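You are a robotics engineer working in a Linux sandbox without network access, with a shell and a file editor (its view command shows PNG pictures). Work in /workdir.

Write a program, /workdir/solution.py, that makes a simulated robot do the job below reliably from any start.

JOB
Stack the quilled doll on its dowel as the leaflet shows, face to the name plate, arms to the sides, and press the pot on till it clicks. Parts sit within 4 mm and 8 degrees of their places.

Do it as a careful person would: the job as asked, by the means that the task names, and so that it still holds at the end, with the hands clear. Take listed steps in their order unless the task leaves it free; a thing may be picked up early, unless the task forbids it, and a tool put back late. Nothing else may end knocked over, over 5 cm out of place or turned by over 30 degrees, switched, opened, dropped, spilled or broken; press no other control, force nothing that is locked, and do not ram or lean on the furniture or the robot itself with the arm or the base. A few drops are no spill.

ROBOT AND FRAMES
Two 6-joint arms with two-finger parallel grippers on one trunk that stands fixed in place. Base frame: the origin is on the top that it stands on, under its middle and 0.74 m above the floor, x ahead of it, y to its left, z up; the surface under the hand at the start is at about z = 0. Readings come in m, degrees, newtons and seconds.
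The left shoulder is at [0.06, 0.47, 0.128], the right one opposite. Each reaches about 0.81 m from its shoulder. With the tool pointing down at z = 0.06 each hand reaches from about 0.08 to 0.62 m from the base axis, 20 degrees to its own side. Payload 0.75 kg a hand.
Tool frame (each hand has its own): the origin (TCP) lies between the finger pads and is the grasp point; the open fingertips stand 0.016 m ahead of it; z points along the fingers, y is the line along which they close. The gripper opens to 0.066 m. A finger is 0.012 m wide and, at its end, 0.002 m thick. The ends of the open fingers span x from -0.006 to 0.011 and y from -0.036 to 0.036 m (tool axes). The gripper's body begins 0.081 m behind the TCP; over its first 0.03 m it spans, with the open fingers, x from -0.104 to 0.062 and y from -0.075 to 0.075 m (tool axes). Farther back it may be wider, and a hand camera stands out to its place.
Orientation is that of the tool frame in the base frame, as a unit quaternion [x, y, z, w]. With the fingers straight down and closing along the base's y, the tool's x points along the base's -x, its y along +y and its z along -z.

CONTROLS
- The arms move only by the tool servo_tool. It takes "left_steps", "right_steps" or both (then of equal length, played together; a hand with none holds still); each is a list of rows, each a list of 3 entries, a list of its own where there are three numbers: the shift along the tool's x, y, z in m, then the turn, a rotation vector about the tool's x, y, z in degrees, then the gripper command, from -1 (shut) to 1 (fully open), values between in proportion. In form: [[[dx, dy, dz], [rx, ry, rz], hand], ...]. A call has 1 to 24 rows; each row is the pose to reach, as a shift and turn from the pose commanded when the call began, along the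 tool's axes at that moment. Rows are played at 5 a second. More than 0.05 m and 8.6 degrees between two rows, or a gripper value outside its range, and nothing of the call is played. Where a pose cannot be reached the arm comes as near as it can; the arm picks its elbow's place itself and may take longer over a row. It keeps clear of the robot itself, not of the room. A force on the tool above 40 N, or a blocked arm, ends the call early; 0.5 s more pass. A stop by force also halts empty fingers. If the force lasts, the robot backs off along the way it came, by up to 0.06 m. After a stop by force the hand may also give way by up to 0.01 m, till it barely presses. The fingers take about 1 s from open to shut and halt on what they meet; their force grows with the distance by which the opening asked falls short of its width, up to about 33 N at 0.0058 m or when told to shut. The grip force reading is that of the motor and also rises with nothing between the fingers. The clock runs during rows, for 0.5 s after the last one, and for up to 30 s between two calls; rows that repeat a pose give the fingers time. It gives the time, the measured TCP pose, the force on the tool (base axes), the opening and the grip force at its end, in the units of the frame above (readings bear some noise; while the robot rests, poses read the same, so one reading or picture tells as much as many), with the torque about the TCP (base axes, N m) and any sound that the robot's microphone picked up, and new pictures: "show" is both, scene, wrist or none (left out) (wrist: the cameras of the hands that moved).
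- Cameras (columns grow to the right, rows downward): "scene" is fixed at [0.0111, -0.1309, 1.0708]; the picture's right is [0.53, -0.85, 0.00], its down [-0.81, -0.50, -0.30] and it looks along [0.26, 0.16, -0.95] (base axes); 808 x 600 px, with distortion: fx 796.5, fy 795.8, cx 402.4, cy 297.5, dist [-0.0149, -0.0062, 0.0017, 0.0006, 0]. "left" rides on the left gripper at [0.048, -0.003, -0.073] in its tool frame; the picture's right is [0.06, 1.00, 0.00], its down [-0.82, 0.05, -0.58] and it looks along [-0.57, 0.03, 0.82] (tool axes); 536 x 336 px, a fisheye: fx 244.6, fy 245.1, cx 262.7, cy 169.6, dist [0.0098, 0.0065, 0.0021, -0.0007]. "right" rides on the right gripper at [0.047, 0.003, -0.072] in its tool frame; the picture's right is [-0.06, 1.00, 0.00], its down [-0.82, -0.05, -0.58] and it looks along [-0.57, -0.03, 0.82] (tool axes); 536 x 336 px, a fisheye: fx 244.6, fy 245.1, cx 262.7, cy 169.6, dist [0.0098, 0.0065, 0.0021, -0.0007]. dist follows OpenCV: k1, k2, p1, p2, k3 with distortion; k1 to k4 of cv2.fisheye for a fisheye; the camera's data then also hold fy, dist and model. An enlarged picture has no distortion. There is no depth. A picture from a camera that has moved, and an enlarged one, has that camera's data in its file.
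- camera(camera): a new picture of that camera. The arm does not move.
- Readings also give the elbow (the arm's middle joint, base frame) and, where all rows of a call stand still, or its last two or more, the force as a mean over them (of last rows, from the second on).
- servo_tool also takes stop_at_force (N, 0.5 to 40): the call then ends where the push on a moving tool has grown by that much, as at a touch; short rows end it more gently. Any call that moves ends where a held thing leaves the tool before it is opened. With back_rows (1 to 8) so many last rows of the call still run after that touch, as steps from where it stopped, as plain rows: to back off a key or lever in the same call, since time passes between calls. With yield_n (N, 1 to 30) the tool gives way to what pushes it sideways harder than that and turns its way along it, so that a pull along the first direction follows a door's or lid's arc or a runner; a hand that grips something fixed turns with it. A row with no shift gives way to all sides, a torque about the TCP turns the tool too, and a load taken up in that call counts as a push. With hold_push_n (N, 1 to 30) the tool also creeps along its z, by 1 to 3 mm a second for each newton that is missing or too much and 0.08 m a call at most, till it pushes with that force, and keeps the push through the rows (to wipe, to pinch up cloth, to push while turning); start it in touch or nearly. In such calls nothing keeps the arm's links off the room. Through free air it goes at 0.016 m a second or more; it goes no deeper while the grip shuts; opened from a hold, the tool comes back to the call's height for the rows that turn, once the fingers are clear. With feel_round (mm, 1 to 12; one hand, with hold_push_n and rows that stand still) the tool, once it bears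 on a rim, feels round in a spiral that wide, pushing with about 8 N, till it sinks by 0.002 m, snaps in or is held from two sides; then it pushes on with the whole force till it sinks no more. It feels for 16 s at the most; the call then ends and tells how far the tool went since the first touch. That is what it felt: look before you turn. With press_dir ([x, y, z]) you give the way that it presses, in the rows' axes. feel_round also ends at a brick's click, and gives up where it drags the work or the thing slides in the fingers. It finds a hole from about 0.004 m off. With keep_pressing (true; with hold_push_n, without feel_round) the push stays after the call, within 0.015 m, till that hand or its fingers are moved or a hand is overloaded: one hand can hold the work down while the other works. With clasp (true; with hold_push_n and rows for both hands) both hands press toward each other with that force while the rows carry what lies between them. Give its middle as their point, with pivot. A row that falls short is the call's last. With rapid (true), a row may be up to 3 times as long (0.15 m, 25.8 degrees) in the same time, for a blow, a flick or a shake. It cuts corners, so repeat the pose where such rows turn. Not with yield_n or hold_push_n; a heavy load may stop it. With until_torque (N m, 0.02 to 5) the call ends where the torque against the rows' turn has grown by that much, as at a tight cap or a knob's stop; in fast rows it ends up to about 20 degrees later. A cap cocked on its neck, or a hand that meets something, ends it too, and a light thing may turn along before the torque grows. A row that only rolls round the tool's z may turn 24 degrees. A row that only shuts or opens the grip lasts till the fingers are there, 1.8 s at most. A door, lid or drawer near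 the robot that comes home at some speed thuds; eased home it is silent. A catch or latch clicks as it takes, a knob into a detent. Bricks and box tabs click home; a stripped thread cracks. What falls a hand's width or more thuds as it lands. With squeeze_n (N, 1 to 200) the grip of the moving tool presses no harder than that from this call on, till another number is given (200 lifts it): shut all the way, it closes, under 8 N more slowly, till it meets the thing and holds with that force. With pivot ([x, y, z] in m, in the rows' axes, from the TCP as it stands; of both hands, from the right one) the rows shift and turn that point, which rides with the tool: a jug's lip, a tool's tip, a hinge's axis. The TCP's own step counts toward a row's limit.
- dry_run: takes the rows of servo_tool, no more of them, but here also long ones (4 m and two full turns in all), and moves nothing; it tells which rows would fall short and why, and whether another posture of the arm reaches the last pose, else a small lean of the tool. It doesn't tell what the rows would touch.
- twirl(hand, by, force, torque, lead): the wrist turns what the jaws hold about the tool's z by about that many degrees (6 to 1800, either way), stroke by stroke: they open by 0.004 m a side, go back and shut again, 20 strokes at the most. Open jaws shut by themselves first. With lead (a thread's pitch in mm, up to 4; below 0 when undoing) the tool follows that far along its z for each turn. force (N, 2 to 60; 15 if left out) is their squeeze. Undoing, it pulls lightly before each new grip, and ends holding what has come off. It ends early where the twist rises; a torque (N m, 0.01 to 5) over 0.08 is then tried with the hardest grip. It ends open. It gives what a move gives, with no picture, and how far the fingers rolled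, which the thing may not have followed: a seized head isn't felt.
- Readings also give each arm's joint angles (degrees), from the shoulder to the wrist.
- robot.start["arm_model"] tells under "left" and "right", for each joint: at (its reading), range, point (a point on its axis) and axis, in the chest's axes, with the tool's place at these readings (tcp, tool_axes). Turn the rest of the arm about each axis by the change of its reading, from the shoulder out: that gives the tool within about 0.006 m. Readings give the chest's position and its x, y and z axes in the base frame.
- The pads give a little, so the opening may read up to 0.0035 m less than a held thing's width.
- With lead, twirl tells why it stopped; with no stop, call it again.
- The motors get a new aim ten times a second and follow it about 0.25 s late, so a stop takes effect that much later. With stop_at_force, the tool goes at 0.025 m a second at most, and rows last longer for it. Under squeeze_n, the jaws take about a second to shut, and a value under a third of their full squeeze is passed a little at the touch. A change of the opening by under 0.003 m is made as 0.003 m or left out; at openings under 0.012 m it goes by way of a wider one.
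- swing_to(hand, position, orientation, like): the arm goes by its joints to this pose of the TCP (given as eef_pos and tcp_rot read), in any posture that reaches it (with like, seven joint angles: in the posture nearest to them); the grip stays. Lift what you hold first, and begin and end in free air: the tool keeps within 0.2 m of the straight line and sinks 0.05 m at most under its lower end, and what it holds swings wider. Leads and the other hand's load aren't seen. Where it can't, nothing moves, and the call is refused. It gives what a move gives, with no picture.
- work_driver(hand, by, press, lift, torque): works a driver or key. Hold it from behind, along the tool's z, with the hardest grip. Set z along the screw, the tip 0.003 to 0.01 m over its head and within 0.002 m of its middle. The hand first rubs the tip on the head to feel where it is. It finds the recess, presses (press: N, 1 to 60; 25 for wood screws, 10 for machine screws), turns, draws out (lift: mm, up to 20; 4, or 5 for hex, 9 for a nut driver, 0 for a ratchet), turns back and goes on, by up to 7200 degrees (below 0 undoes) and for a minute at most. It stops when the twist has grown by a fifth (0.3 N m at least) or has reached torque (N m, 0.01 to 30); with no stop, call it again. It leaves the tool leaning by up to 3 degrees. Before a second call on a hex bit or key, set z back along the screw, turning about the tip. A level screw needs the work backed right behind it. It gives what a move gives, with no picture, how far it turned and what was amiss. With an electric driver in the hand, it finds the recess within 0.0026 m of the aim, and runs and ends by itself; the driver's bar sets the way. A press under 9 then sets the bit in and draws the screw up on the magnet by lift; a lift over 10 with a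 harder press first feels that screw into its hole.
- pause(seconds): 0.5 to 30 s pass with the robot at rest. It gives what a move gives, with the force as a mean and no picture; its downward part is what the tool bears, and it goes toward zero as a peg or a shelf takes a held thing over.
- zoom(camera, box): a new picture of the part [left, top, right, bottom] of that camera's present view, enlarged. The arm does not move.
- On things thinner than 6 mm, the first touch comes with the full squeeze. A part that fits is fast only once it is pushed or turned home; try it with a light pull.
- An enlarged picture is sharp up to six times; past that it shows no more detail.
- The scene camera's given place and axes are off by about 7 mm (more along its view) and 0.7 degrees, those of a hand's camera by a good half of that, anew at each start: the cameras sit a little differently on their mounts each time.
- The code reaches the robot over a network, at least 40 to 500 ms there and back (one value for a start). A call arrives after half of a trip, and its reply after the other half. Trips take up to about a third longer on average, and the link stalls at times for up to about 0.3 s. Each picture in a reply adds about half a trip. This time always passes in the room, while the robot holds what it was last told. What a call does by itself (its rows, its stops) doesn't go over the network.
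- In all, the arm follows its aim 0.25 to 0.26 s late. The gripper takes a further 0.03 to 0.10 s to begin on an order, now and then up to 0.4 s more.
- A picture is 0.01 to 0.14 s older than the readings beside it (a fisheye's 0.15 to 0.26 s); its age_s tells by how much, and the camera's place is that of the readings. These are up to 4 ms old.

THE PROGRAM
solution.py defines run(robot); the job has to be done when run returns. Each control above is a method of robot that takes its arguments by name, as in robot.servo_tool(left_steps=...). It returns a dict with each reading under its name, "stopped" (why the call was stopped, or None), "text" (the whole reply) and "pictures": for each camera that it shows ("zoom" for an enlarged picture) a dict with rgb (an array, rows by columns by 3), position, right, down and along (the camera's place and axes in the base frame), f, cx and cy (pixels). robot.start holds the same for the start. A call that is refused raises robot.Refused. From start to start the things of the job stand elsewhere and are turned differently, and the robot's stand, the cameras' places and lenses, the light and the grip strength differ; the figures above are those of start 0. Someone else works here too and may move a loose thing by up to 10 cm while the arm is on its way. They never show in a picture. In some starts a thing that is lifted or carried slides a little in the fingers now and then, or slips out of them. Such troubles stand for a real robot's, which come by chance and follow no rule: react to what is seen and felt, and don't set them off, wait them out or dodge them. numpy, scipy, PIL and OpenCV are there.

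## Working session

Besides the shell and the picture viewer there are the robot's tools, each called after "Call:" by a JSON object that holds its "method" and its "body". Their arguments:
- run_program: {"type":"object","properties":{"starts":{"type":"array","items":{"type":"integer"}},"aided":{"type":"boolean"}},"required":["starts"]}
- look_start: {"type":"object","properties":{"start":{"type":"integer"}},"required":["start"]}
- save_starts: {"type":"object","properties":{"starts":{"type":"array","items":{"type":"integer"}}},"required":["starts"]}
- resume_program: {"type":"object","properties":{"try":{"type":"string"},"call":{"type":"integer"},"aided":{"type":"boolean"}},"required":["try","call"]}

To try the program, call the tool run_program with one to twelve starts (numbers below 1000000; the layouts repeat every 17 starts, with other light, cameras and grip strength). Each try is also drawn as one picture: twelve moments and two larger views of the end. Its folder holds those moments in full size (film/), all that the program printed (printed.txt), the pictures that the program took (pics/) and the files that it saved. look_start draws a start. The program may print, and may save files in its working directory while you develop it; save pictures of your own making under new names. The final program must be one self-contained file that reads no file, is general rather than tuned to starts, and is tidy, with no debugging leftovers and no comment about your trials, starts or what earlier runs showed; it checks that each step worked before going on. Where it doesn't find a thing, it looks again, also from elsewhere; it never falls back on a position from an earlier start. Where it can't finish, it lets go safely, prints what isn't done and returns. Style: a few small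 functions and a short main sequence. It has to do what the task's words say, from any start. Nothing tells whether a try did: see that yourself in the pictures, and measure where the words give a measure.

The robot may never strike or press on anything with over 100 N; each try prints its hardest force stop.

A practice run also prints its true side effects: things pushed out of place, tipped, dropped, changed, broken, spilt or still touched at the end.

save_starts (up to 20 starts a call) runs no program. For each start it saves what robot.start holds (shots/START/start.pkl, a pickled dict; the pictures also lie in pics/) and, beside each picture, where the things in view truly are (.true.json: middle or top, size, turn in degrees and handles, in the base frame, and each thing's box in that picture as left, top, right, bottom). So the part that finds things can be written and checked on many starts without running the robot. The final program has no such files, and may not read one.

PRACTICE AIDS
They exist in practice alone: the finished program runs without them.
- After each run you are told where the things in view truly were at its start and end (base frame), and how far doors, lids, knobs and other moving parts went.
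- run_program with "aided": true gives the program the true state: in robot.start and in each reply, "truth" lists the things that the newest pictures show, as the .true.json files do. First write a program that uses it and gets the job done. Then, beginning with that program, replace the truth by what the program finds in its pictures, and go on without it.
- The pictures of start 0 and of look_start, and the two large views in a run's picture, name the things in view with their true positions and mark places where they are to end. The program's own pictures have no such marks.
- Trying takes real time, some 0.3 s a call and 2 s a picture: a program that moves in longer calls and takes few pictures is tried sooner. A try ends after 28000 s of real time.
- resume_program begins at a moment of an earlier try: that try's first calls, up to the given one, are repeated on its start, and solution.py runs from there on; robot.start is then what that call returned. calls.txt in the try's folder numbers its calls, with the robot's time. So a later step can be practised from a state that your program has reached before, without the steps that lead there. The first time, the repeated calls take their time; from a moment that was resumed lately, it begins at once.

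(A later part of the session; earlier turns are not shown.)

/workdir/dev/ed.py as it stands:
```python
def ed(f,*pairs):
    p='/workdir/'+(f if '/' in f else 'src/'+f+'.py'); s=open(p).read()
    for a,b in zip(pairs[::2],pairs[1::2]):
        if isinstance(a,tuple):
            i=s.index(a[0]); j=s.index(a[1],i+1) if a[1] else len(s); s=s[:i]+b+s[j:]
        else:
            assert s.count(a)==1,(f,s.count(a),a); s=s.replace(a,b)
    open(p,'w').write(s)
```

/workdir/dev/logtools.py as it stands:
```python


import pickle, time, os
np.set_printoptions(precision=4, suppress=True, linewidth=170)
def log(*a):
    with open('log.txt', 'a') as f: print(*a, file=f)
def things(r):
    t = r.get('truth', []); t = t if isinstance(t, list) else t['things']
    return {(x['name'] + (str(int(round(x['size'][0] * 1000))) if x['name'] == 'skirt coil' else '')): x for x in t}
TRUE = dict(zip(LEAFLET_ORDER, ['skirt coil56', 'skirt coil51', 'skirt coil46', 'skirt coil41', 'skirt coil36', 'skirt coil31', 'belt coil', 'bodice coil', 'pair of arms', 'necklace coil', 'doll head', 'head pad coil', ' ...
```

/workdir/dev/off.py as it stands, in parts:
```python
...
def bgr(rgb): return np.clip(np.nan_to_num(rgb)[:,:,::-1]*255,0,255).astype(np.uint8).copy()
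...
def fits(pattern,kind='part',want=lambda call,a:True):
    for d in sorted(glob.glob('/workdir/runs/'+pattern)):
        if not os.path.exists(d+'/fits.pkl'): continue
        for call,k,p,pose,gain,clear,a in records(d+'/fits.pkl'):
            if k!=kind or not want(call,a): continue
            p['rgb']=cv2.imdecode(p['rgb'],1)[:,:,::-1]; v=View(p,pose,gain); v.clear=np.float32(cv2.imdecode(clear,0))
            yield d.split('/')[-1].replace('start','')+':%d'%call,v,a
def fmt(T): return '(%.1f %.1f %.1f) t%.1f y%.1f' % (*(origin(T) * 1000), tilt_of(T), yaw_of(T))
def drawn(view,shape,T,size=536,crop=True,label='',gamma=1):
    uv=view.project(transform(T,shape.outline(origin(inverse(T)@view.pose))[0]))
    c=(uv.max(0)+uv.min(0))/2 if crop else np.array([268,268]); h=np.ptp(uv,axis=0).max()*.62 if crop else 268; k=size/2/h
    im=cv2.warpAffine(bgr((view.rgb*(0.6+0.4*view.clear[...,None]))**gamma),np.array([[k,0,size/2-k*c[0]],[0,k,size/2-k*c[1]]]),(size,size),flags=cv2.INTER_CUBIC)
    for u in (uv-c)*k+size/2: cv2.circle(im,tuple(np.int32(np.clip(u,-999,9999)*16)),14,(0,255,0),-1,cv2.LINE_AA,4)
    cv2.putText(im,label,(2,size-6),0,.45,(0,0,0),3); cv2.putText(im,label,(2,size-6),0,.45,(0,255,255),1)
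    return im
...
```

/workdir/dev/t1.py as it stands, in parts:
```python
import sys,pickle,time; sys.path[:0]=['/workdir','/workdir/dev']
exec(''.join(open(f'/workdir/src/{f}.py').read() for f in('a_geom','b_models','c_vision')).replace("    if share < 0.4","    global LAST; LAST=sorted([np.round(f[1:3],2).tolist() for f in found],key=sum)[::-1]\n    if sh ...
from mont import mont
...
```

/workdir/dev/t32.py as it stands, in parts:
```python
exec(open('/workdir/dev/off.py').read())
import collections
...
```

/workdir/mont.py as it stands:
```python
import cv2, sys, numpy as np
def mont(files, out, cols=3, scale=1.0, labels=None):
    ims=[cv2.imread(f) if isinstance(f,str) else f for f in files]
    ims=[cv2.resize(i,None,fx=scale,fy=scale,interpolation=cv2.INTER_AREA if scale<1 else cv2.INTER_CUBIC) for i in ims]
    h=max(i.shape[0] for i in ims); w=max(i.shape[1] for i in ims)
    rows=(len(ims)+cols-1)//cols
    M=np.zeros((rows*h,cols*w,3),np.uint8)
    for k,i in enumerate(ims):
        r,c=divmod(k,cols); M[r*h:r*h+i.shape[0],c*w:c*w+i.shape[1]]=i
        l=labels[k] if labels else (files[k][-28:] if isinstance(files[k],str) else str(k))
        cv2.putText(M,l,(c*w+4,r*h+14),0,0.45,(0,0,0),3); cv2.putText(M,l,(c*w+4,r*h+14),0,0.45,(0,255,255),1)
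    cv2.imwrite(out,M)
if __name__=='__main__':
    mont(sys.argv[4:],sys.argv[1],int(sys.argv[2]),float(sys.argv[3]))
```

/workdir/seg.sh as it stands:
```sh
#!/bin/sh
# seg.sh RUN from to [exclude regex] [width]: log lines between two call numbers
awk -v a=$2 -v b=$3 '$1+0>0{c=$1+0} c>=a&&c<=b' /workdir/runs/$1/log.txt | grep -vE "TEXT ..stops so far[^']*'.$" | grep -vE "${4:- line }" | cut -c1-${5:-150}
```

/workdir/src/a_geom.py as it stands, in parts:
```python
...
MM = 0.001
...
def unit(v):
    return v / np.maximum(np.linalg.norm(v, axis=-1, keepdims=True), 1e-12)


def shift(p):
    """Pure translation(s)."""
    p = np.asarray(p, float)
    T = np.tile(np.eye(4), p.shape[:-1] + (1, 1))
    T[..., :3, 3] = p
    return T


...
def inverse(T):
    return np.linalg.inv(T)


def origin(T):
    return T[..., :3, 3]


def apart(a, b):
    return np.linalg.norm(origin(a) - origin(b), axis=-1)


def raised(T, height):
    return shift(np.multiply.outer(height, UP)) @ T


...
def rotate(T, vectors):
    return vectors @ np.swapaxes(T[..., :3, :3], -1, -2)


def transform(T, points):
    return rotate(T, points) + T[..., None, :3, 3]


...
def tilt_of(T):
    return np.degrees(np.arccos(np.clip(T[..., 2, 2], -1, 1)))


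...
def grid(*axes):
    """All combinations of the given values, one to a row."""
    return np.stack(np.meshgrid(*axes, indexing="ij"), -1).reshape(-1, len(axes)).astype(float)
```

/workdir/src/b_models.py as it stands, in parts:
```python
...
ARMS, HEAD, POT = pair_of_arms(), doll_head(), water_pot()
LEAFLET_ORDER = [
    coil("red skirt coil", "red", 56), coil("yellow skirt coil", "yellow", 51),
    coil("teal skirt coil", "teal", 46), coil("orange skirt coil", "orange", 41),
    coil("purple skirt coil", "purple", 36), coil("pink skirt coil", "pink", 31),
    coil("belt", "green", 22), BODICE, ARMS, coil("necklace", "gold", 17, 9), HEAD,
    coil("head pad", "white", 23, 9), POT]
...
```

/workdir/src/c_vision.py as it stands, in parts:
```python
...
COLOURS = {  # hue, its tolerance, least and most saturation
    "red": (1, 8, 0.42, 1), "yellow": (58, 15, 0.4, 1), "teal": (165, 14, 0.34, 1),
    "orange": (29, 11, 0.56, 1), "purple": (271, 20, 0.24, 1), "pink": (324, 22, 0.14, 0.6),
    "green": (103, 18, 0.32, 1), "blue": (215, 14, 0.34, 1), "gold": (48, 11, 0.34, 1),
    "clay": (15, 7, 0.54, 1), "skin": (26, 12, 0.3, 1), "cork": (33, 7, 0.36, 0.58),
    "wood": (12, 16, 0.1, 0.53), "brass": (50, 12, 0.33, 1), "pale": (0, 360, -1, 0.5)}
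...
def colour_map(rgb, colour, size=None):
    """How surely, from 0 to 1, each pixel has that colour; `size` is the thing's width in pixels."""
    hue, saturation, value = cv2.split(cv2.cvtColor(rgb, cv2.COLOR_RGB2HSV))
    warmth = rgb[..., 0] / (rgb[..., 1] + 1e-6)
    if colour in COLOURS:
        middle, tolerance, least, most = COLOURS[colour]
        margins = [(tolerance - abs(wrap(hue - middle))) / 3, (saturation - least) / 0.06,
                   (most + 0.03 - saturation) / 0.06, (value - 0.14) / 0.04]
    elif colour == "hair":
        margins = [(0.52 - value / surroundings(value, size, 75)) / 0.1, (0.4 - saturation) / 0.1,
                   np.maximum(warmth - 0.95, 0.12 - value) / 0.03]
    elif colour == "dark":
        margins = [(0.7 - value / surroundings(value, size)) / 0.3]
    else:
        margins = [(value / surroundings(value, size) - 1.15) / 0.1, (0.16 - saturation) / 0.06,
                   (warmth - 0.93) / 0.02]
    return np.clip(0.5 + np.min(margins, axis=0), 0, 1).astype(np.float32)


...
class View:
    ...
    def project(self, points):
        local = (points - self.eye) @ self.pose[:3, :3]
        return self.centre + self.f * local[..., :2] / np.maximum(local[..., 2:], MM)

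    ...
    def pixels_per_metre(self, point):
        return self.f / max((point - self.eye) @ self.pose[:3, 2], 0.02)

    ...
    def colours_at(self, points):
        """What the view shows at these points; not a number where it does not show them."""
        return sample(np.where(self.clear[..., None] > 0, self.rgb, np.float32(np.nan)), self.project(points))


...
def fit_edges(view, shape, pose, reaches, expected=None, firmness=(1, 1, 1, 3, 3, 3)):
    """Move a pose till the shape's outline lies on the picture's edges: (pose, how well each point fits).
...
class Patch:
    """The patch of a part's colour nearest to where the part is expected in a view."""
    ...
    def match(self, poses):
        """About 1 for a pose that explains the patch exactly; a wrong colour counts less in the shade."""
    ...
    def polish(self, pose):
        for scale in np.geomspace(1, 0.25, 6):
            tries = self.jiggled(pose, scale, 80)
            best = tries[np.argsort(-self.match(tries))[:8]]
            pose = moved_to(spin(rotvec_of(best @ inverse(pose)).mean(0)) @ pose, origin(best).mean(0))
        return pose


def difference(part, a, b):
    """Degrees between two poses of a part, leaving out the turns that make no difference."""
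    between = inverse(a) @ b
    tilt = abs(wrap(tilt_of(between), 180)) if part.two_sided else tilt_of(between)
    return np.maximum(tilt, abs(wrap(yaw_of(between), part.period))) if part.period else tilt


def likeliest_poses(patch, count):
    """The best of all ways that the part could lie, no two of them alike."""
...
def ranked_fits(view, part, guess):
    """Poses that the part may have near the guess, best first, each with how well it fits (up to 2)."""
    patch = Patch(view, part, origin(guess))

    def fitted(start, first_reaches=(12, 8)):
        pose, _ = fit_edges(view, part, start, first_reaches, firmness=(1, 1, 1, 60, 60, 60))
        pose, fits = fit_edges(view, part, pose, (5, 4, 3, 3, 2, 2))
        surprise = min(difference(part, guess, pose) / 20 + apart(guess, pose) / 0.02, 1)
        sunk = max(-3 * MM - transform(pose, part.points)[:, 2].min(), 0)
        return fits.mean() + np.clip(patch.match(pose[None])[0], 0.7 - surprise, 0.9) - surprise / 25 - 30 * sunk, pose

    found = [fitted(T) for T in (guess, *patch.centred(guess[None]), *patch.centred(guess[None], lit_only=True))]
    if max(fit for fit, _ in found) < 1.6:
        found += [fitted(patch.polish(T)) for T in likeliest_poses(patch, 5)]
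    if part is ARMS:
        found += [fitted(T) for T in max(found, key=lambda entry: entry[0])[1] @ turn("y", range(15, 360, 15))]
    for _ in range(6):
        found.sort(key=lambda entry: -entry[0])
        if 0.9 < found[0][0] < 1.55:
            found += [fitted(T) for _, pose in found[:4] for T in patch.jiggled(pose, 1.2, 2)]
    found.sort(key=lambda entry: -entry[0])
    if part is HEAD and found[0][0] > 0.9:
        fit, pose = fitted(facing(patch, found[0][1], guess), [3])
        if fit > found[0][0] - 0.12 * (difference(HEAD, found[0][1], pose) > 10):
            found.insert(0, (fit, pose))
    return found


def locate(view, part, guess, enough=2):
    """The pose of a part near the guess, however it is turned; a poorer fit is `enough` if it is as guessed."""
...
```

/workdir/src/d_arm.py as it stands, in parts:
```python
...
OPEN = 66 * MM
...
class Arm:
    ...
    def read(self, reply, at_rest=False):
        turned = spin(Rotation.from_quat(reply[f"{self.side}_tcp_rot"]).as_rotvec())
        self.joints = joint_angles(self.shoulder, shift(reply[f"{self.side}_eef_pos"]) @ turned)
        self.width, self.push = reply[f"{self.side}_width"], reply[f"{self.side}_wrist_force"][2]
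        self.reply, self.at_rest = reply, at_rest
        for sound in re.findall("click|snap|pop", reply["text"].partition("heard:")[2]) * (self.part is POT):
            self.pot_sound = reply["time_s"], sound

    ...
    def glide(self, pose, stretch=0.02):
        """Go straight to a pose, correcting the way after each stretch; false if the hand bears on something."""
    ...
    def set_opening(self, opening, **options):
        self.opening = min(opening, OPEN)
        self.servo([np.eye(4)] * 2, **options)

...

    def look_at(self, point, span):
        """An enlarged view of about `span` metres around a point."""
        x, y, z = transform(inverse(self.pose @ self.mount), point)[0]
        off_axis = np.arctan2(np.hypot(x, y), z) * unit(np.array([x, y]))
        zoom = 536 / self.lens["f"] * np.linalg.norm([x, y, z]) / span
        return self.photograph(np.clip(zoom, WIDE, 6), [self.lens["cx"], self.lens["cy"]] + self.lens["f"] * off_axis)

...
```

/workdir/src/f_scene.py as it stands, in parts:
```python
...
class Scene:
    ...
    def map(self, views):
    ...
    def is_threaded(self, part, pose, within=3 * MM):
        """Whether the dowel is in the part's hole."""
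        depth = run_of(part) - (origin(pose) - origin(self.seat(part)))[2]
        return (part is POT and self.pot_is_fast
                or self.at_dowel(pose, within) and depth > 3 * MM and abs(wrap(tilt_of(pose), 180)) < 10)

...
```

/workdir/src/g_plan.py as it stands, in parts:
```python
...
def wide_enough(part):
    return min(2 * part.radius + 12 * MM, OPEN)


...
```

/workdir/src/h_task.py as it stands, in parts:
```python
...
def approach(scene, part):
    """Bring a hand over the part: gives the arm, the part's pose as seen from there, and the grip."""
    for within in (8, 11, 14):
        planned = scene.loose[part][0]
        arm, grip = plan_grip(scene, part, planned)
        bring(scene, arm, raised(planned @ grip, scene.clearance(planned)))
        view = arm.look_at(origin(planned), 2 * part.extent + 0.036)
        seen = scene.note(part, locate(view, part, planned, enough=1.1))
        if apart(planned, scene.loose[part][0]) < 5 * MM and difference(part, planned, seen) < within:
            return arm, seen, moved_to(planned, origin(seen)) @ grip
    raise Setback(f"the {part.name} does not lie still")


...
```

View /workdir/v/a.png

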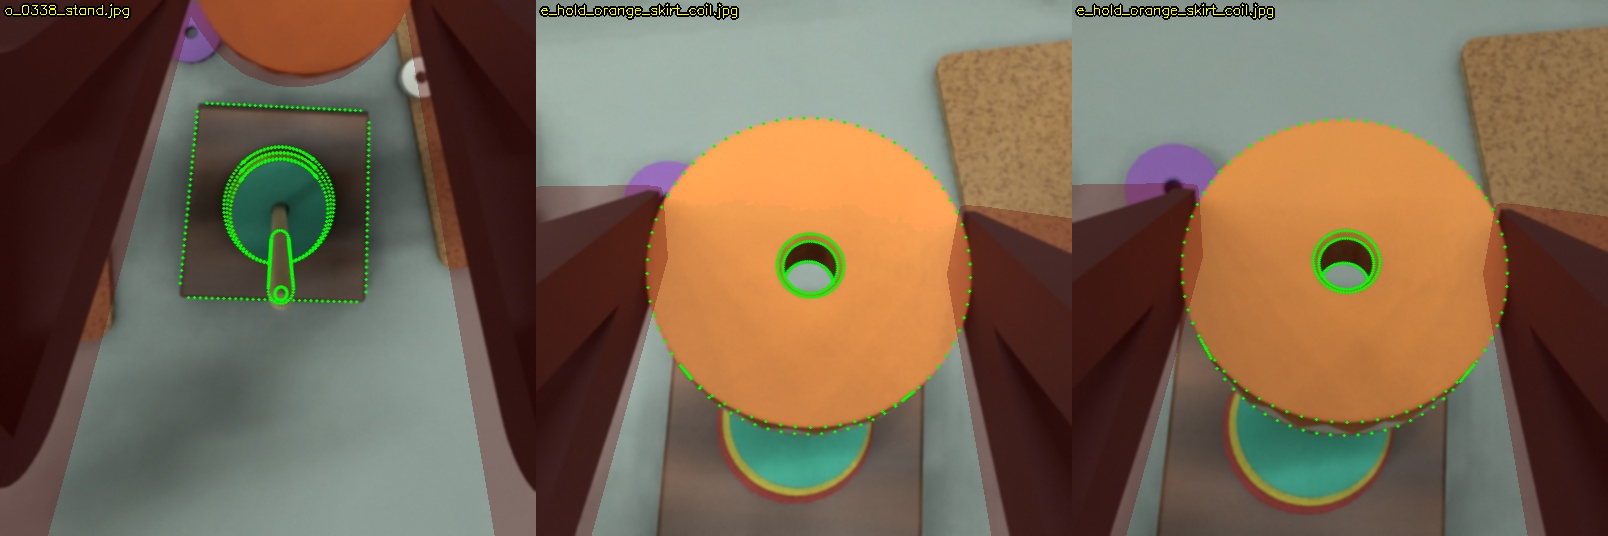

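```bash
cd /workdir && cat > dev/t33.py <<'E'
exec(open('/workdir/dev/off.py').read())
ims=[]
for pat,calls in (('023_start22',(130,143,145,374,394,411)),('020_start17',(134,)),('023_start31',(692,695,274))):
  for n,v,a in fits(pat,'part',lambda c,a:c in calls):
    part=LEAFLET_ORDER[a[0]]; P=Patch(v,part,origin(a[1])); f,T=ranked_fits(v,part,a[1])[0]; size=2*part.radius*v.pixels_per_metre(origin(a[1]))
    h=cv2.cvtColor(v.rgb,cv2.COLOR_RGB2HSV); u=np.int32(v.project(transform(T,np.array([part.radius*.6,0,part.above]))[0]))
    print(n,'fit %.2f share %.2f match %.2f area %.2f'%(f,fit_edges(v,part,T,(2,))[1].mean(),P.match(T[None])[0],P.area/size**2),fmt(T),'guess',fmt(a[1]),h[u[1],u[0]].round(2),np.median(h[-60:].reshape(-1,3),0).round(2))
    cv2.imwrite('v/m%d.png'%len(ims),np.vstack([drawn(v,part,T,300,False,n),cv2.resize(bgr(np.repeat(colour_map(v.rgb,part.colour,size)[...,None],3,2)),(300,300))])); ims.append('v/m%d.png'%len(ims))
cv2.imwrite('v/a.png',np.vstack([np.hstack([cv2.imread(f) for f in ims[k:k+5]]) for k in (0,5)]))
E
python dev/t33.py; ./seg.sh 023_start31 680 716 'TEXT|line' 130
```

```text
023_22:130 fit 1.29 share 0.64 match 0.65 area 1.18 (286.8 174.5 12.1) t0.5 y-13.9 guess (286.0 174.0 13.0) t0.0 y-0.0 [26.7   0.69  0.68] [32.45  0.49  0.5 ]
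023_22:143 fit 1.34 share 0.58 match 0.76 area 1.02 (285.9 174.7 12.6) t0.4 y52.9 guess (286.0 174.0 13.0) t0.0 y-0.0 [26.56  0.73  0.44] [32.76  0.5   0.49]
023_22:145 fit 1.25 share 0.54 match 0.72 area 1.09 (286.0 174.7 12.5) t0.6 y-19.4 guess (287.5 177.0 13.0) t0.0 y-0.0 [25.96  0.74  0.42] [32.7   0.5   0.49]
023_22:374 fit 1.39 share 0.71 match 0.69 area 0.20 (292.5 -35.6 73.0) t89.7 y-5.2 guess (292.2 -35.0 73.7) t89.8 y175.7 [26.21  0.59  0.35] [23.61  0.34  0.42]
023_22:394 fit 1.32 share 0.77 match 0.55 area 0.18 (291.9 -36.8 71.4) t91.1 y-177.4 guess (292.1 -35.1 72.4) t89.8 y175.7 [26.88  0.73  0.6 ] [22.93  0.23  0.49]
023_22:411 fit 1.31 share 0.83 match 0.52 area 0.20 (292.3 -35.9 72.9) t89.6 y-10.3 guess (284.4 -29.9 57.4) t0.0 y168.5 [26.14  0.7   0.62] [23.19  0.32  0.39]
020_17:134 fit 1.36 share 0.78 match 0.57 area 1.34 (385.2 68.5 12.4) t0.6 y-8.5 guess (386.5 67.5 13.0) t0.0 y-0.0 [25.97  0.74  0.4 ] [141.55   0.1    0.42]
023_31:274 fit 0.50 share 0.06 match -0.00 area 1.00 (180.7 -36.1 52.7) t1.1 y179.2 guess (179.0 -37.0 49.3) t0.0 y179.2 [153.44   0.11   0.66] [153.15   0.1    0.63]
023_31:692 fit 0.96 share 0.26 match 0.73 area 0.48 (349.4 -297.1 54.3) t114.2 y-24.2 guess (347.7 -298.9 52.7) t1.7 y-1.1 [121.08   0.04   0.52] [34.32  0.47  0.33]
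023_31:695 fit 1.00 share 0.27 match 0.77 area 0.47 (349.5 -296.2 54.4) t117.3 y25.9 guess (348.2 -298.5 53.3) t1.6 y-1.1 [106.45   0.05   0.59] [34.39  0.47  0.32]
680   is_seated (176.6 -38.4 148.5) t2.0 y179.1 share 0.61 fit [1.5] [180 -37 145] t0 y178
  SEATED head ([-0.8, 0.4, 1.2], 2.0) t=1530
680 STATE 11
680 PLAN head pad pick 0.02 right tilt 21 heading -50 [ 43.   9. 123. -24.  53. -66.]
683   approach (346.2 -298.7 14.5) t0.3 y0.0 share 0.79 fit [1.69] [ 343 -297   13] t0 y116
692 !! locate the head pad is not in view [0.95]
695 !! locate the head pad is not in view [1.01]
709   stand (178.6 -35.9 1.6) t0.0 y179.5 tilt 0.5 share 0.63 [176 -37  90] t0 y179
710 !! locate the head pad is not in view [0.51]
!! NOT SEATED head pad ([191.0, -321.9, -158.3], 1.1) t=1579
715   examine (370.4 -358.7 6.5) t0.3 y-160.2 share 0.78 fit [1.68] [ 367 -358    5] t0 y-43
715 PLAN head pad pick 0.82 right tilt 35 heading -80 [  0.  19. 116.  35.  68.  45.]
```

View /workdir/v/a.png

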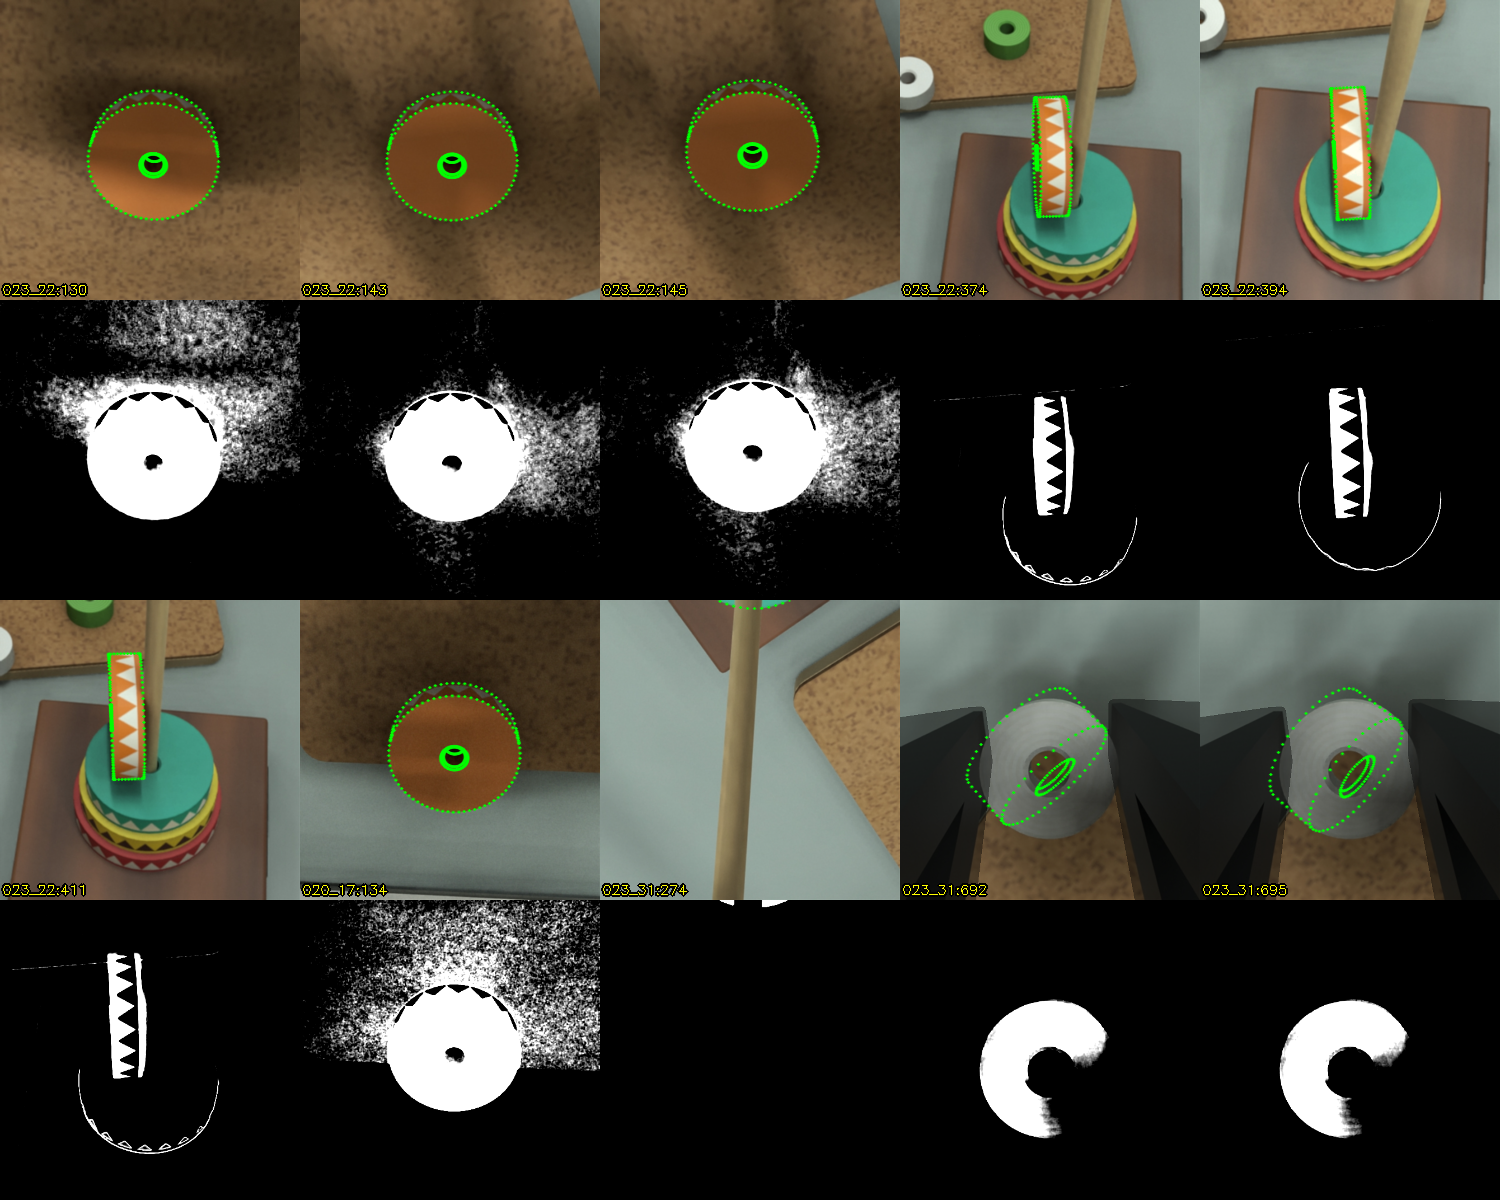

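```bash
cd /workdir && cat > dev/t34.py <<'E'
exec(open('/workdir/dev/off.py').read())
H=[];C=[]
for n,v,a in fits('0[12]*','part',lambda c,a:a[0]==3 and a[2] is not None):
    part=LEAFLET_ORDER[3]; T=a[2]; ang=np.arange(0,6.28,.2); s=np.sign((v.eye-origin(T))@T[:3,2])
    c=v.colours_at(transform(T,np.c_[.012*np.cos(ang),.012*np.sin(ang),s*.005+0*ang])[None]); c=c[:,np.isfinite(c[0,:,0])]
    if c.shape[1]<5: continue
    H.append(np.median(cv2.cvtColor(c,cv2.COLOR_RGB2HSV)[0],0))
H=np.array(H); print(len(H)); print(np.percentile(H,[0,2,10,50,90,98,100],axis=0).round(2)); print(H[(H[:,1]<.66)|(H[:,0]>29.5)].round(2).tolist())
for n,v,a in fits('023_start31','part',lambda c,a:c==692):
    part=LEAFLET_ORDER[a[0]]; R=ranked_fits(v,part,a[1]); print([(round(f,2),int(difference(part,T,a[1])),round(apart(T,a[1])*1000)) for f,T in R])
    p1,_=fit_edges(v,part,a[1],(12,8),firmness=(1,1,1,60,60,60)); p2,f=fit_edges(v,part,p1,(5,4,3,3,2,2))
    cv2.imwrite('v/a.png',np.hstack([drawn(v,part,T,500,False) for T in (a[1],p1,p2)]))
E
python dev/t34.py;  ./seg.sh 023_start31 683 692 'TEXT' 130
```

```text
255
[[25.47  0.52  0.29]
 [25.74  0.56  0.39]
 [26.39  0.63  0.53]
 [27.96  0.66  0.81]
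 [29.63  0.7   0.91]
 [32.25  0.73  0.96]
 [36.59  0.77  1.01]]
[[27.579999923706055, 0.6399999856948853, 0.949999988079071], [27.649999618530273, 0.6399999856948853, 0.8600000143051147], [27.309999465942383, 0.6399999856948853, 0.8999999761581421], [29.920000076293945, 0.6399999856948853, 0.8899999856948853], [28.299999237060547, 0.6600000262260437, 0.7400000095367432], [28.65999984741211, 0.6600000262260437, 0.8500000238418579], [28.1299991607666, 0.6600000262260437, 0.8100000023841858], [29.559999465942383, 0.6700000166893005, 0.7799999713897705], [28.8700008392334, 0.6600000262260437, 0.8399999737739563], [27.360000610351562, 0.6600000262260437, 0.9599999785423279], [28.639999389648438, 0.6499999761581421, 0.8700000047683716], [29.200000762939453, 0.6499999761581421, 0.8199999928474426], [29.280000686645508, 0.6600000262260437, 0.8199999928474426], [28.049999237060547, 0.6600000262260437, 0.8899999856948853], [31.06999969482422, 0.6499999761581421, 0.8199999928474426], [30.479999542236328, 0.6299999952316284, 0.8199999928474426], [27.0, 0.6600000262260437, 0.7200000286102295], [27.450000762939453, 0.6499999761581421, 0.8100000023841858], [32.290000915527344, 0.6299999952316284, 0.8100000023841858], [27.649999618530273, 0.6600000262260437, 0.9100000262260437], [27.809999465942383, 0.6600000262260437, 0.8799999952316284], [28.260000228881836, 0.6600000262260437, 0.8600000143051147], [29.329999923706055, 0.6499999761581421, 0.8100000023841858], [33.31999969482422, 0.5600000023841858, 0.800000011920929], [28.25, 0.6100000143051147, 0.800000011920929], [30.489999771118164, 0.6399999856948853, 0.8100000023841858], [27.770000457763672, 0.6399999856948853, 0.800000011920929], [28.229999542236328, 0.6399999856948853, 0.800000011920929], [28.360000610351562, 0.6299999952316284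, 0.800000011920929], [36.59000015258789, 0.5400000214576721, 0.800000011920929], [29.040000915527344, 0.6600000262260437, 0.9300000071525574], [27.530000686645508, 0.6600000262260437, 0.8500000238418579], [27.989999771118164, 0.6600000262260437, 0.8700000047683716], [28.059999465942383, 0.6600000262260437, 0.9599999785423279], [29.860000610351562, 0.6100000143051147, 0.7400000095367432], [28.479999542236328, 0.6399999856948853, 0.7400000095367432], [30.450000762939453, 0.5600000023841858, 0.8100000023841858], [31.399999618530273, 0.550000011920929, 0.8100000023841858], [31.8799991607666, 0.5600000023841858, 0.7400000095367432], [28.59000015258789, 0.6399999856948853, 0.8600000143051147], [27.209999084472656, 0.6499999761581421, 0.8700000047683716], [28.729999542236328, 0.6499999761581421, 0.7400000095367432], [27.329999923706055, 0.6600000262260437, 0.7699999809265137], [28.81999969482422, 0.6200000047683716, 0.8700000047683716], [27.579999923706055, 0.6299999952316284, 0.8700000047683716], [27.709999084472656, 0.6399999856948853, 0.8700000047683716], [29.329999923706055, 0.6100000143051147, 0.7900000214576721], [30.049999237060547, 0.6200000047683716, 0.8600000143051147], [32.88999938964844, 0.5699999928474426, 0.8500000238418579], [30.31999969482422, 0.6100000143051147, 0.7099999785423279], [28.549999237060547, 0.5799999833106995, 0.8500000238418579], [35.279998779296875, 0.5199999809265137, 0.8500000238418579], [28.6200008392334, 0.5899999737739563, 0.8500000238418579], [31.239999771118164, 0.5799999833106995, 0.7400000095367432], [28.56999969482422, 0.6499999761581421, 0.7799999713897705], [28.559999465942383, 0.6499999761581421, 0.800000011920929], [28.799999237060547, 0.6499999761581421, 0.8500000238418579], [28.56999969482422, 0.6399999856948853, 0.7799999713897705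], [28.6200008392334, 0.6499999761581421, 0.8199999928474426], [28.520000457763672, 0.6499999761581421, 0.8500000238418579], [28.040000915527344, 0.6600000262260437, 0.8700000047683716], [28.770000457763672, 0.6600000262260437, 0.8500000238418579], [28.440000534057617, 0.6499999761581421, 1.0099999904632568], [28.290000915527344, 0.6499999761581421, 1.0099999904632568], [29.190000534057617, 0.6499999761581421, 0.8799999952316284], [27.3700008392334, 0.6499999761581421, 0.8500000238418579], [28.09000015258789, 0.6499999761581421, 0.8500000238418579], [28.020000457763672, 0.6600000262260437, 0.8600000143051147], [28.049999237060547, 0.6499999761581421, 0.8199999928474426], [28.459999084472656, 0.6499999761581421, 0.949999988079071], [29.110000610351562, 0.6399999856948853, 0.949999988079071], [28.049999237060547, 0.6399999856948853, 0.949999988079071], [28.43000030517578, 0.6600000262260437, 0.8500000238418579], [28.389999389648438, 0.6600000262260437, 0.7300000190734863], [29.440000534057617, 0.6200000047683716, 0.8500000238418579], [28.579999923706055, 0.6600000262260437, 0.7900000214576721], [27.899999618530273, 0.6499999761581421, 0.7599999904632568], [28.43000030517578, 0.6399999856948853, 0.7699999809265137], [28.43000030517578, 0.6399999856948853, 0.7099999785423279], [28.530000686645508, 0.6299999952316284, 0.7900000214576721], [29.440000534057617, 0.6200000047683716, 0.8500000238418579], [29.56999969482422, 0.6499999761581421, 0.8199999928474426], [27.610000610351562, 0.6600000262260437, 0.6700000166893005], [29.600000381469727, 0.6299999952316284, 0.8100000023841858], [27.829999923706055, 0.6499999761581421, 0.8100000023841858], [29.93000030517578, 0.6299999952316284, 0.8100000023841858], [35.31999969482422, 0.5899999737739563, 0.8100000023841858], [27.479999542236328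, 0.6499999761581421, 0.9399999976158142], [27.899999618530273, 0.6499999761581421, 0.800000011920929], [29.989999771118164, 0.6700000166893005, 0.3499999940395355], [29.889999389648438, 0.699999988079071, 0.4699999988079071], [29.90999984741211, 0.6899999976158142, 0.3199999928474426], [29.670000076293945, 0.6899999976158142, 0.46000000834465027], [29.93000030517578, 0.6800000071525574, 0.33000001311302185], [29.25, 0.6200000047683716, 0.9100000262260437], [27.8700008392334, 0.6499999761581421, 0.75], [28.510000228881836, 0.6399999856948853, 0.7300000190734863], [28.450000762939453, 0.6299999952316284, 0.7900000214576721], [28.450000762939453, 0.6399999856948853, 0.7900000214576721], [29.1299991607666, 0.6299999952316284, 0.75], [27.059999465942383, 0.6600000262260437, 0.9599999785423279], [29.43000030517578, 0.6399999856948853, 0.8500000238418579], [28.93000030517578, 0.6399999856948853, 0.8399999737739563], [29.579999923706055, 0.6000000238418579, 0.8199999928474426], [29.649999618530273, 0.6000000238418579, 0.8199999928474426], [29.729999542236328, 0.6100000143051147, 0.8299999833106995], [29.760000228881836, 0.6200000047683716, 0.8600000143051147], [27.489999771118164, 0.6600000262260437, 0.9100000262260437], [28.5, 0.6499999761581421, 0.800000011920929], [28.809999465942383, 0.6499999761581421, 0.7900000214576721], [28.639999389648438, 0.6499999761581421, 0.7900000214576721], [29.440000534057617, 0.6499999761581421, 0.8399999737739563]]
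[(np.float64(0.96), 66, 3), (np.float64(0.96), 60, 3), (np.float64(0.96), 60, 3), (np.float64(0.95), 66, 3), (np.float64(0.95), 65, 6), (np.float64(0.94), 61, 3), (np.float64(0.94), 57, 2), (np.float64(0.94), 64, 3), (np.float64(0.93), 67, 3), (np.float64(0.93), 61, 3), (np.float64(0.93), 67, 4), (np.float64(0.92), 61, 3), (np.float64(0.92), 53, 3), (np.float64(0.91), 62, 3), (np.float64(0.9), 63, 5), (np.float64(0.9), 56, 4), (np.float64(0.89), 61, 3), (np.float64(0.88), 61, 3), (np.float64(0.87), 55, 4), (np.float64(0.87), 5, 3), (np.float64(0.86), 72, 3), (np.float64(0.86), 54, 5), (np.float64(0.85), 43, 3), (np.float64(0.85), 67, 2), (np.float64(0.85), 55, 2), (np.float64(0.84), 74, 2), (np.float64(0.84), 53, 7), (np.float64(0.84), 49, 3), (np.float64(0.84), 63, 4), (np.float64(0.84), 74, 2), (np.float64(0.84), 3, 8), (np.float64(0.83), 71, 3), (np.float64(0.83), 58, 3), (np.float64(0.83), 52, 2), (np.float64(0.83), 43, 3), (np.float64(0.83), 45, 4), (np.float64(0.82), 76, 4), (np.float64(0.82), 54, 6), (np.float64(0.81), 65, 3), (np.float64(0.81), 46, 2), (np.float64(0.81), 49, 5), (np.float64(0.79), 63, 6), (np.float64(0.79), 75, 2), (np.float64(0.78), 75, 3), (np.float64(0.78), 68, 2), (np.float64(0.77), 8, 9), (np.float64(0.77), 45, 2), (np.float64(0.69), 61, 6), (np.float64(0.68), 62, 3), (np.float64(0.68), 71, 2), (np.float64(0.63), 2, 2), (np.float64(0.62), 72, 2), (np.float64(0.6), 3, 2), (np.float64(0.56), 55, 13), (np.float64(0.55), 59, 13), (np.float64(0.53), 48, 10)]
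683   approach (346.2 -298.7 14.5) t0.3 y0.0 share 0.79 fit [1.69] [ 343 -297   13] t0 y116
685      line z38.4 err [0.7 1.3 2.2] F [2.0, 0.6, 4.1] 0.036
686      line z38.4 err [0.6 1.5 0.3] F [0.5, 1.6, 4.4] 0.036
687      line z38.4 err [-1.1 -0.6 -1.1] F [-6.8, -5.1, 0.3] 0.036
688      line z26.9 err [ 0.6 -0.   0.6] F [0.9, 1.6, 4.7] 0.036
690      line z66.9 err [ 0.1  1.1 -2.5] F [-0.1, -0.9, -5.7] 0.022
692 !! locate the head pad is not in view [0.95]
```

View /workdir/v/a.png

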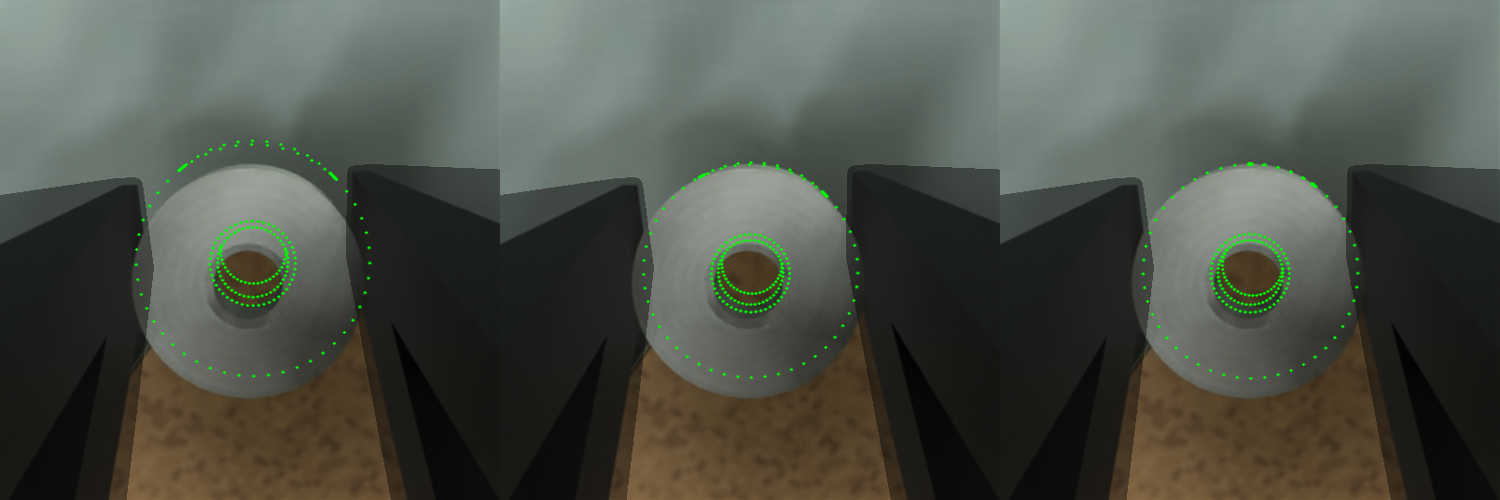

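```bash
cd /workdir && cat > dev/e1.py <<'E'
exec(open('/workdir/dev/ed.py').read())
ed('c_vision','''        middle, tolerance, least, most = COLOURS[colour]
''','''        middle, tolerance, least, most = COLOURS[colour]
        if colour == "orange":  # cork in the shade comes close to it
            least += 0.25 * np.clip(0.6 - value, 0, 0.3)
''','''        found += [fitted(patch.polish(T)) for T in likeliest_poses(patch, 5)]
''','''        sideways = rotate(view.pose, grid([-20, 0, 20], [-20, 0, 20], [0])) / view.pixels_per_metre(origin(guess))
        found += [fitted(T) for T in (*shift(sideways) @ guess, *map(patch.polish, likeliest_poses(patch, 5)))]
''')
ed('f_scene','depth > 3 * MM','depth > 6 * MM')
ed('d_arm','''    def look_at(self, point, span):''','''    def faces(self, pose):
        """Whether a thing with this pose is well within the camera's view."""
        return unit(origin(inverse(self.pose @ self.mount) @ pose))[2] > 0.85

    def look_at(self, point, span):''')
ed('h_task','''        view = arm.look_at(origin(planned), 2 * part.extent + 0.036)
''','''        if not arm.faces(planned):
            arm.set_opening(wide_enough(part))
            arm.glide(raised(planned @ grip, 0.04))
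        view = arm.look_at(origin(planned), 2 * part.extent + 0.036)
        arm.opening = OPEN
''')
E
python dev/e1.py; cat > dev/t35.py <<'E'
exec(open('/workdir/dev/off.py').read())
import collections
K=int(sys.argv[1]); cnt=collections.Counter(); EN={'measure_hold':.9,'approach':1.1,'is_seated':1.1}
for n,v,a in fits('02[03]_*','part',lambda c,a:c%2==K and (a[2] is None or c%6<2 or a[0] in(3,))):
    part=LEAFLET_ORDER[a[0]]
    try: T=locate(v,part,a[1],EN.get(a[4],2))
    except Setback: T=None
    tr=a[3] and (a[3]['centre'],a[3]['tilt'])
    if (T is None)!=(a[2] is None): print(n,part.name,a[4],'old',a[2] is not None and fmt(a[2]),'new',T is not None and fmt(T),tr)
    elif T is not None and (apart(T,a[2])>.0015 or difference(part,T,a[2])>4): print(n,part.name,a[4],'DIFF',fmt(a[2]),fmt(T),tr)
    cnt[T is not None]+=1
print(cnt)
E
nproc; (OMP_NUM_THREADS=1 timeout 560 python dev/t35.py 0 > v/r0.txt 2>&1 & OMP_NUM_THREADS=1 timeout 560 python dev/t35.py 1 > v/r1.txt 2>&1; wait); cat v/r0.txt v/r1.txt
```

```text
2
020_17:134 orange skirt coil examine old False new (385.3 68.5 12.3) t0.5 y0.0 ([0.386, 0.066, 0.013], 0)
020_25:528 necklace measure_hold DIFF (229.6 -24.3 173.3) t0.6 y-111.7 (229.7 -24.1 173.5) t4.9 y-111.8 ([0.229, -0.022, 0.174], 1)
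020_31:618 head is_seated old (148.7 -29.4 135.4) t124.2 y-27.9 new False ([0.305, -0.05, 0.013], 114)
020_4:474 bodice is_seated DIFF (188.5 -24.2 107.0) t0.6 y177.5 (188.1 -24.2 107.0) t5.0 y177.6 ([0.189, -0.026, 0.104], 0)
020_4:486 pair of arms measure_hold DIFF (409.3 -173.2 42.2) t1.4 y69.8 (409.4 -173.3 42.2) t179.7 y69.7 ([0.41, -0.177, 0.055], 1)
023_22:130 orange skirt coil examine old False new (286.8 174.5 12.2) t0.5 y0.0 ([0.285, 0.176, 0.013], 0)
023_22:132 orange skirt coil examine old False new (286.7 174.6 12.4) t0.5 y0.0 ([0.285, 0.176, 0.013], 0)
023_22:134 orange skirt coil examine old False new (286.7 174.6 12.3) t0.6 y0.0 ([0.285, 0.176, 0.013], 0)
023_22:146 orange skirt coil examine old False new (286.0 175.0 12.1) t0.8 y0.0 ([0.285, 0.176, 0.013], 0)
023_31:692 head pad measure_hold old False new (346.7 -296.8 52.8) t2.9 y-1.1 ([0.344, -0.296, 0.051], 3)
Counter({True: 278, False: 43})
020_27:97 head examine old False new (468.7 -209.6 18.1) t1.3 y-160.0 ([0.472, -0.209, 0.013], 0)
020_31:637 head examine DIFF (310.3 -48.3 16.5) t110.7 y-91.0 (312.1 -48.7 12.7) t113.6 y-102.8 ([0.305, -0.05, 0.013], 114)
020_31:709 head is_seated old (208.2 -30.2 160.7) t132.6 y28.5 new False ([0.305, -0.05, 0.013], 114)
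023_22:143 orange skirt coil examine old False new (285.9 174.7 12.6) t0.4 y0.0 ([0.285, 0.176, 0.013], 0)
023_22:145 orange skirt coil examine old False new (286.0 174.7 12.5) t0.5 y0.0 ([0.285, 0.176, 0.013], 0)
023_22:389 orange skirt coil is_seated old (292.1 -35.1 72.4) t89.8 y175.7 new False ([0.292, -0.035, 0.074], 90)
023_22:411 orange skirt coil is_seated old False new (292.3 -36.0 72.8) t89.6 y175.6 ([0.292, -0.035, 0.074], 90)
023_31:695 head pad measure_hold old False new (347.2 -296.3 53.2) t2.7 y-1.1 ([0.344, -0.295, 0.052], 3)
Counter({True: 282, False: 42})
```

```bash
cd /workdir && cat > dev/t36.py <<'E'
exec(open('/workdir/dev/off.py').read())
ims=[]
for n,v,a in fits('0[12]*','part',lambda c,a:a[0]==8 and a[2] is not None and a[3]):
    if not n[:3] in('019','020','023'): continue
    R=ranked_fits(v,ARMS,a[1]); good=[r for r in R if abs(tilt_of(r[1])-a[3]['tilt'])<12]; bad=[r for r in R if abs(tilt_of(r[1])-a[3]['tilt'])>30]
    g=good[0][0] if good else 0
    if bad and g-bad[0][0]<0.08:
        print(n,a[4],'%.2f %.2f'%(g,bad[0][0]),'T%.0f'%tilt_of(bad[0][1]),a[3]['tilt'])
        if len(ims)<5 and good: ims.append(np.vstack([drawn(v,ARMS,r[0][1],320,False,n) for r in(good,bad)]))
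cv2.imwrite('v/a.png',np.hstack(ims))
E
timeout 570 python dev/t36.py
```

```text
Traceback (most recent call last):
  File "/workdir/dev/t36.py", line 3, in <module>
    for n,v,a in fits('0[12]*','part',lambda c,a:a[0]==8 and a[2] is not None and a[3]):
                 ~~~~^^^^^^^^^^^^^^^^^^^^^^^^^^^^^^^^^^^^^^^^^^^^^^^^^^^^^^^^^^^^^^^^^^
  File "<string>", line 35, in fits
  File "/workdir/dev/t36.py", line 3, in <lambda>
    for n,v,a in fits('0[12]*','part',lambda c,a:a[0]==8 and a[2] is not None and a[3]):
                                                                                  ~^^^
IndexError: tuple index out of range
```

View /workdir/v/a.png

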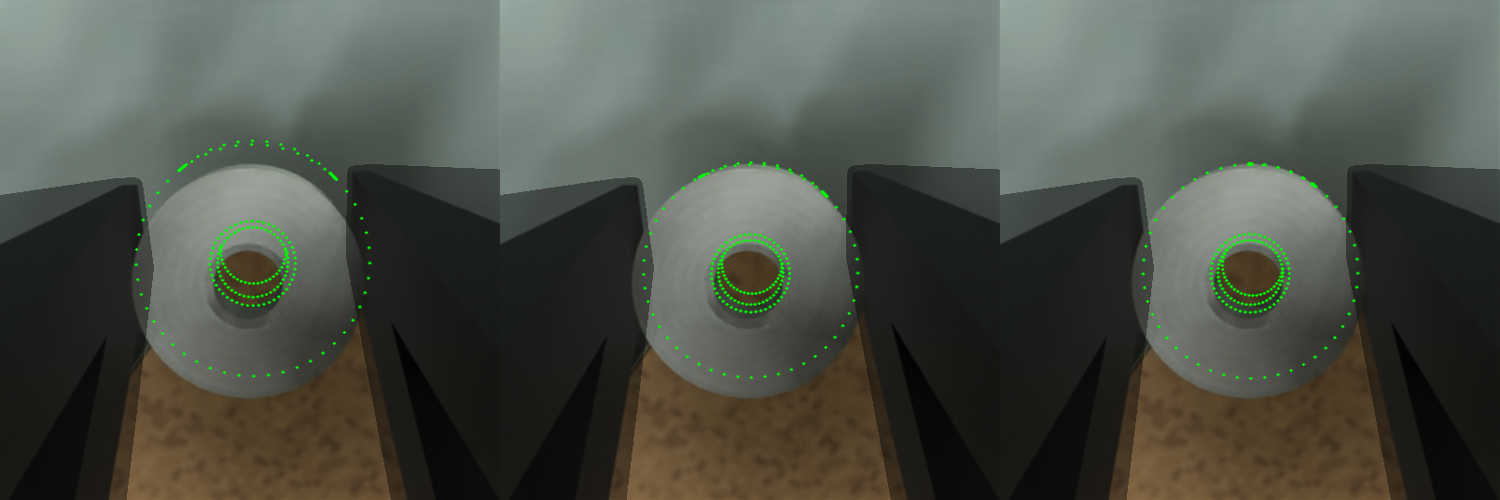

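```bash
cd /workdir && sed -i "s/a\[0\]==8 and a\[2\] is not None and a\[3\]/a[0]==8 and len(a)>4 and a[2] is not None and a[3]/" dev/t36.py && timeout 570 python dev/t36.py
```

```text
019_15:537 measure_hold 1.63 1.55 T177 0
019_2:487 measure_hold 1.65 1.58 T178 2
019_7:480 measure_hold 1.59 1.53 T177 2
019_7:490 measure_hold 1.60 1.52 T178 1
019_8:530 is_seated 1.43 1.39 T177 0
020_23:539 measure_hold 1.37 1.31 T158 1
020_27:490 measure_hold 1.59 1.51 T177 2
020_31:528 measure_hold 1.63 1.55 T178 2
020_31:553 is_seated 1.50 1.44 T177 0
020_4:486 measure_hold 1.56 1.57 T180 1
023_22:684 approach 1.54 1.46 T179 0
023_22:695 is_seated 1.49 1.46 T177 0
023_28:501 measure_hold 1.61 1.55 T179 1
023_31:527 is_seated 1.43 1.36 T179 0
023_48:483 measure_hold 1.63 1.57 T176 2
```

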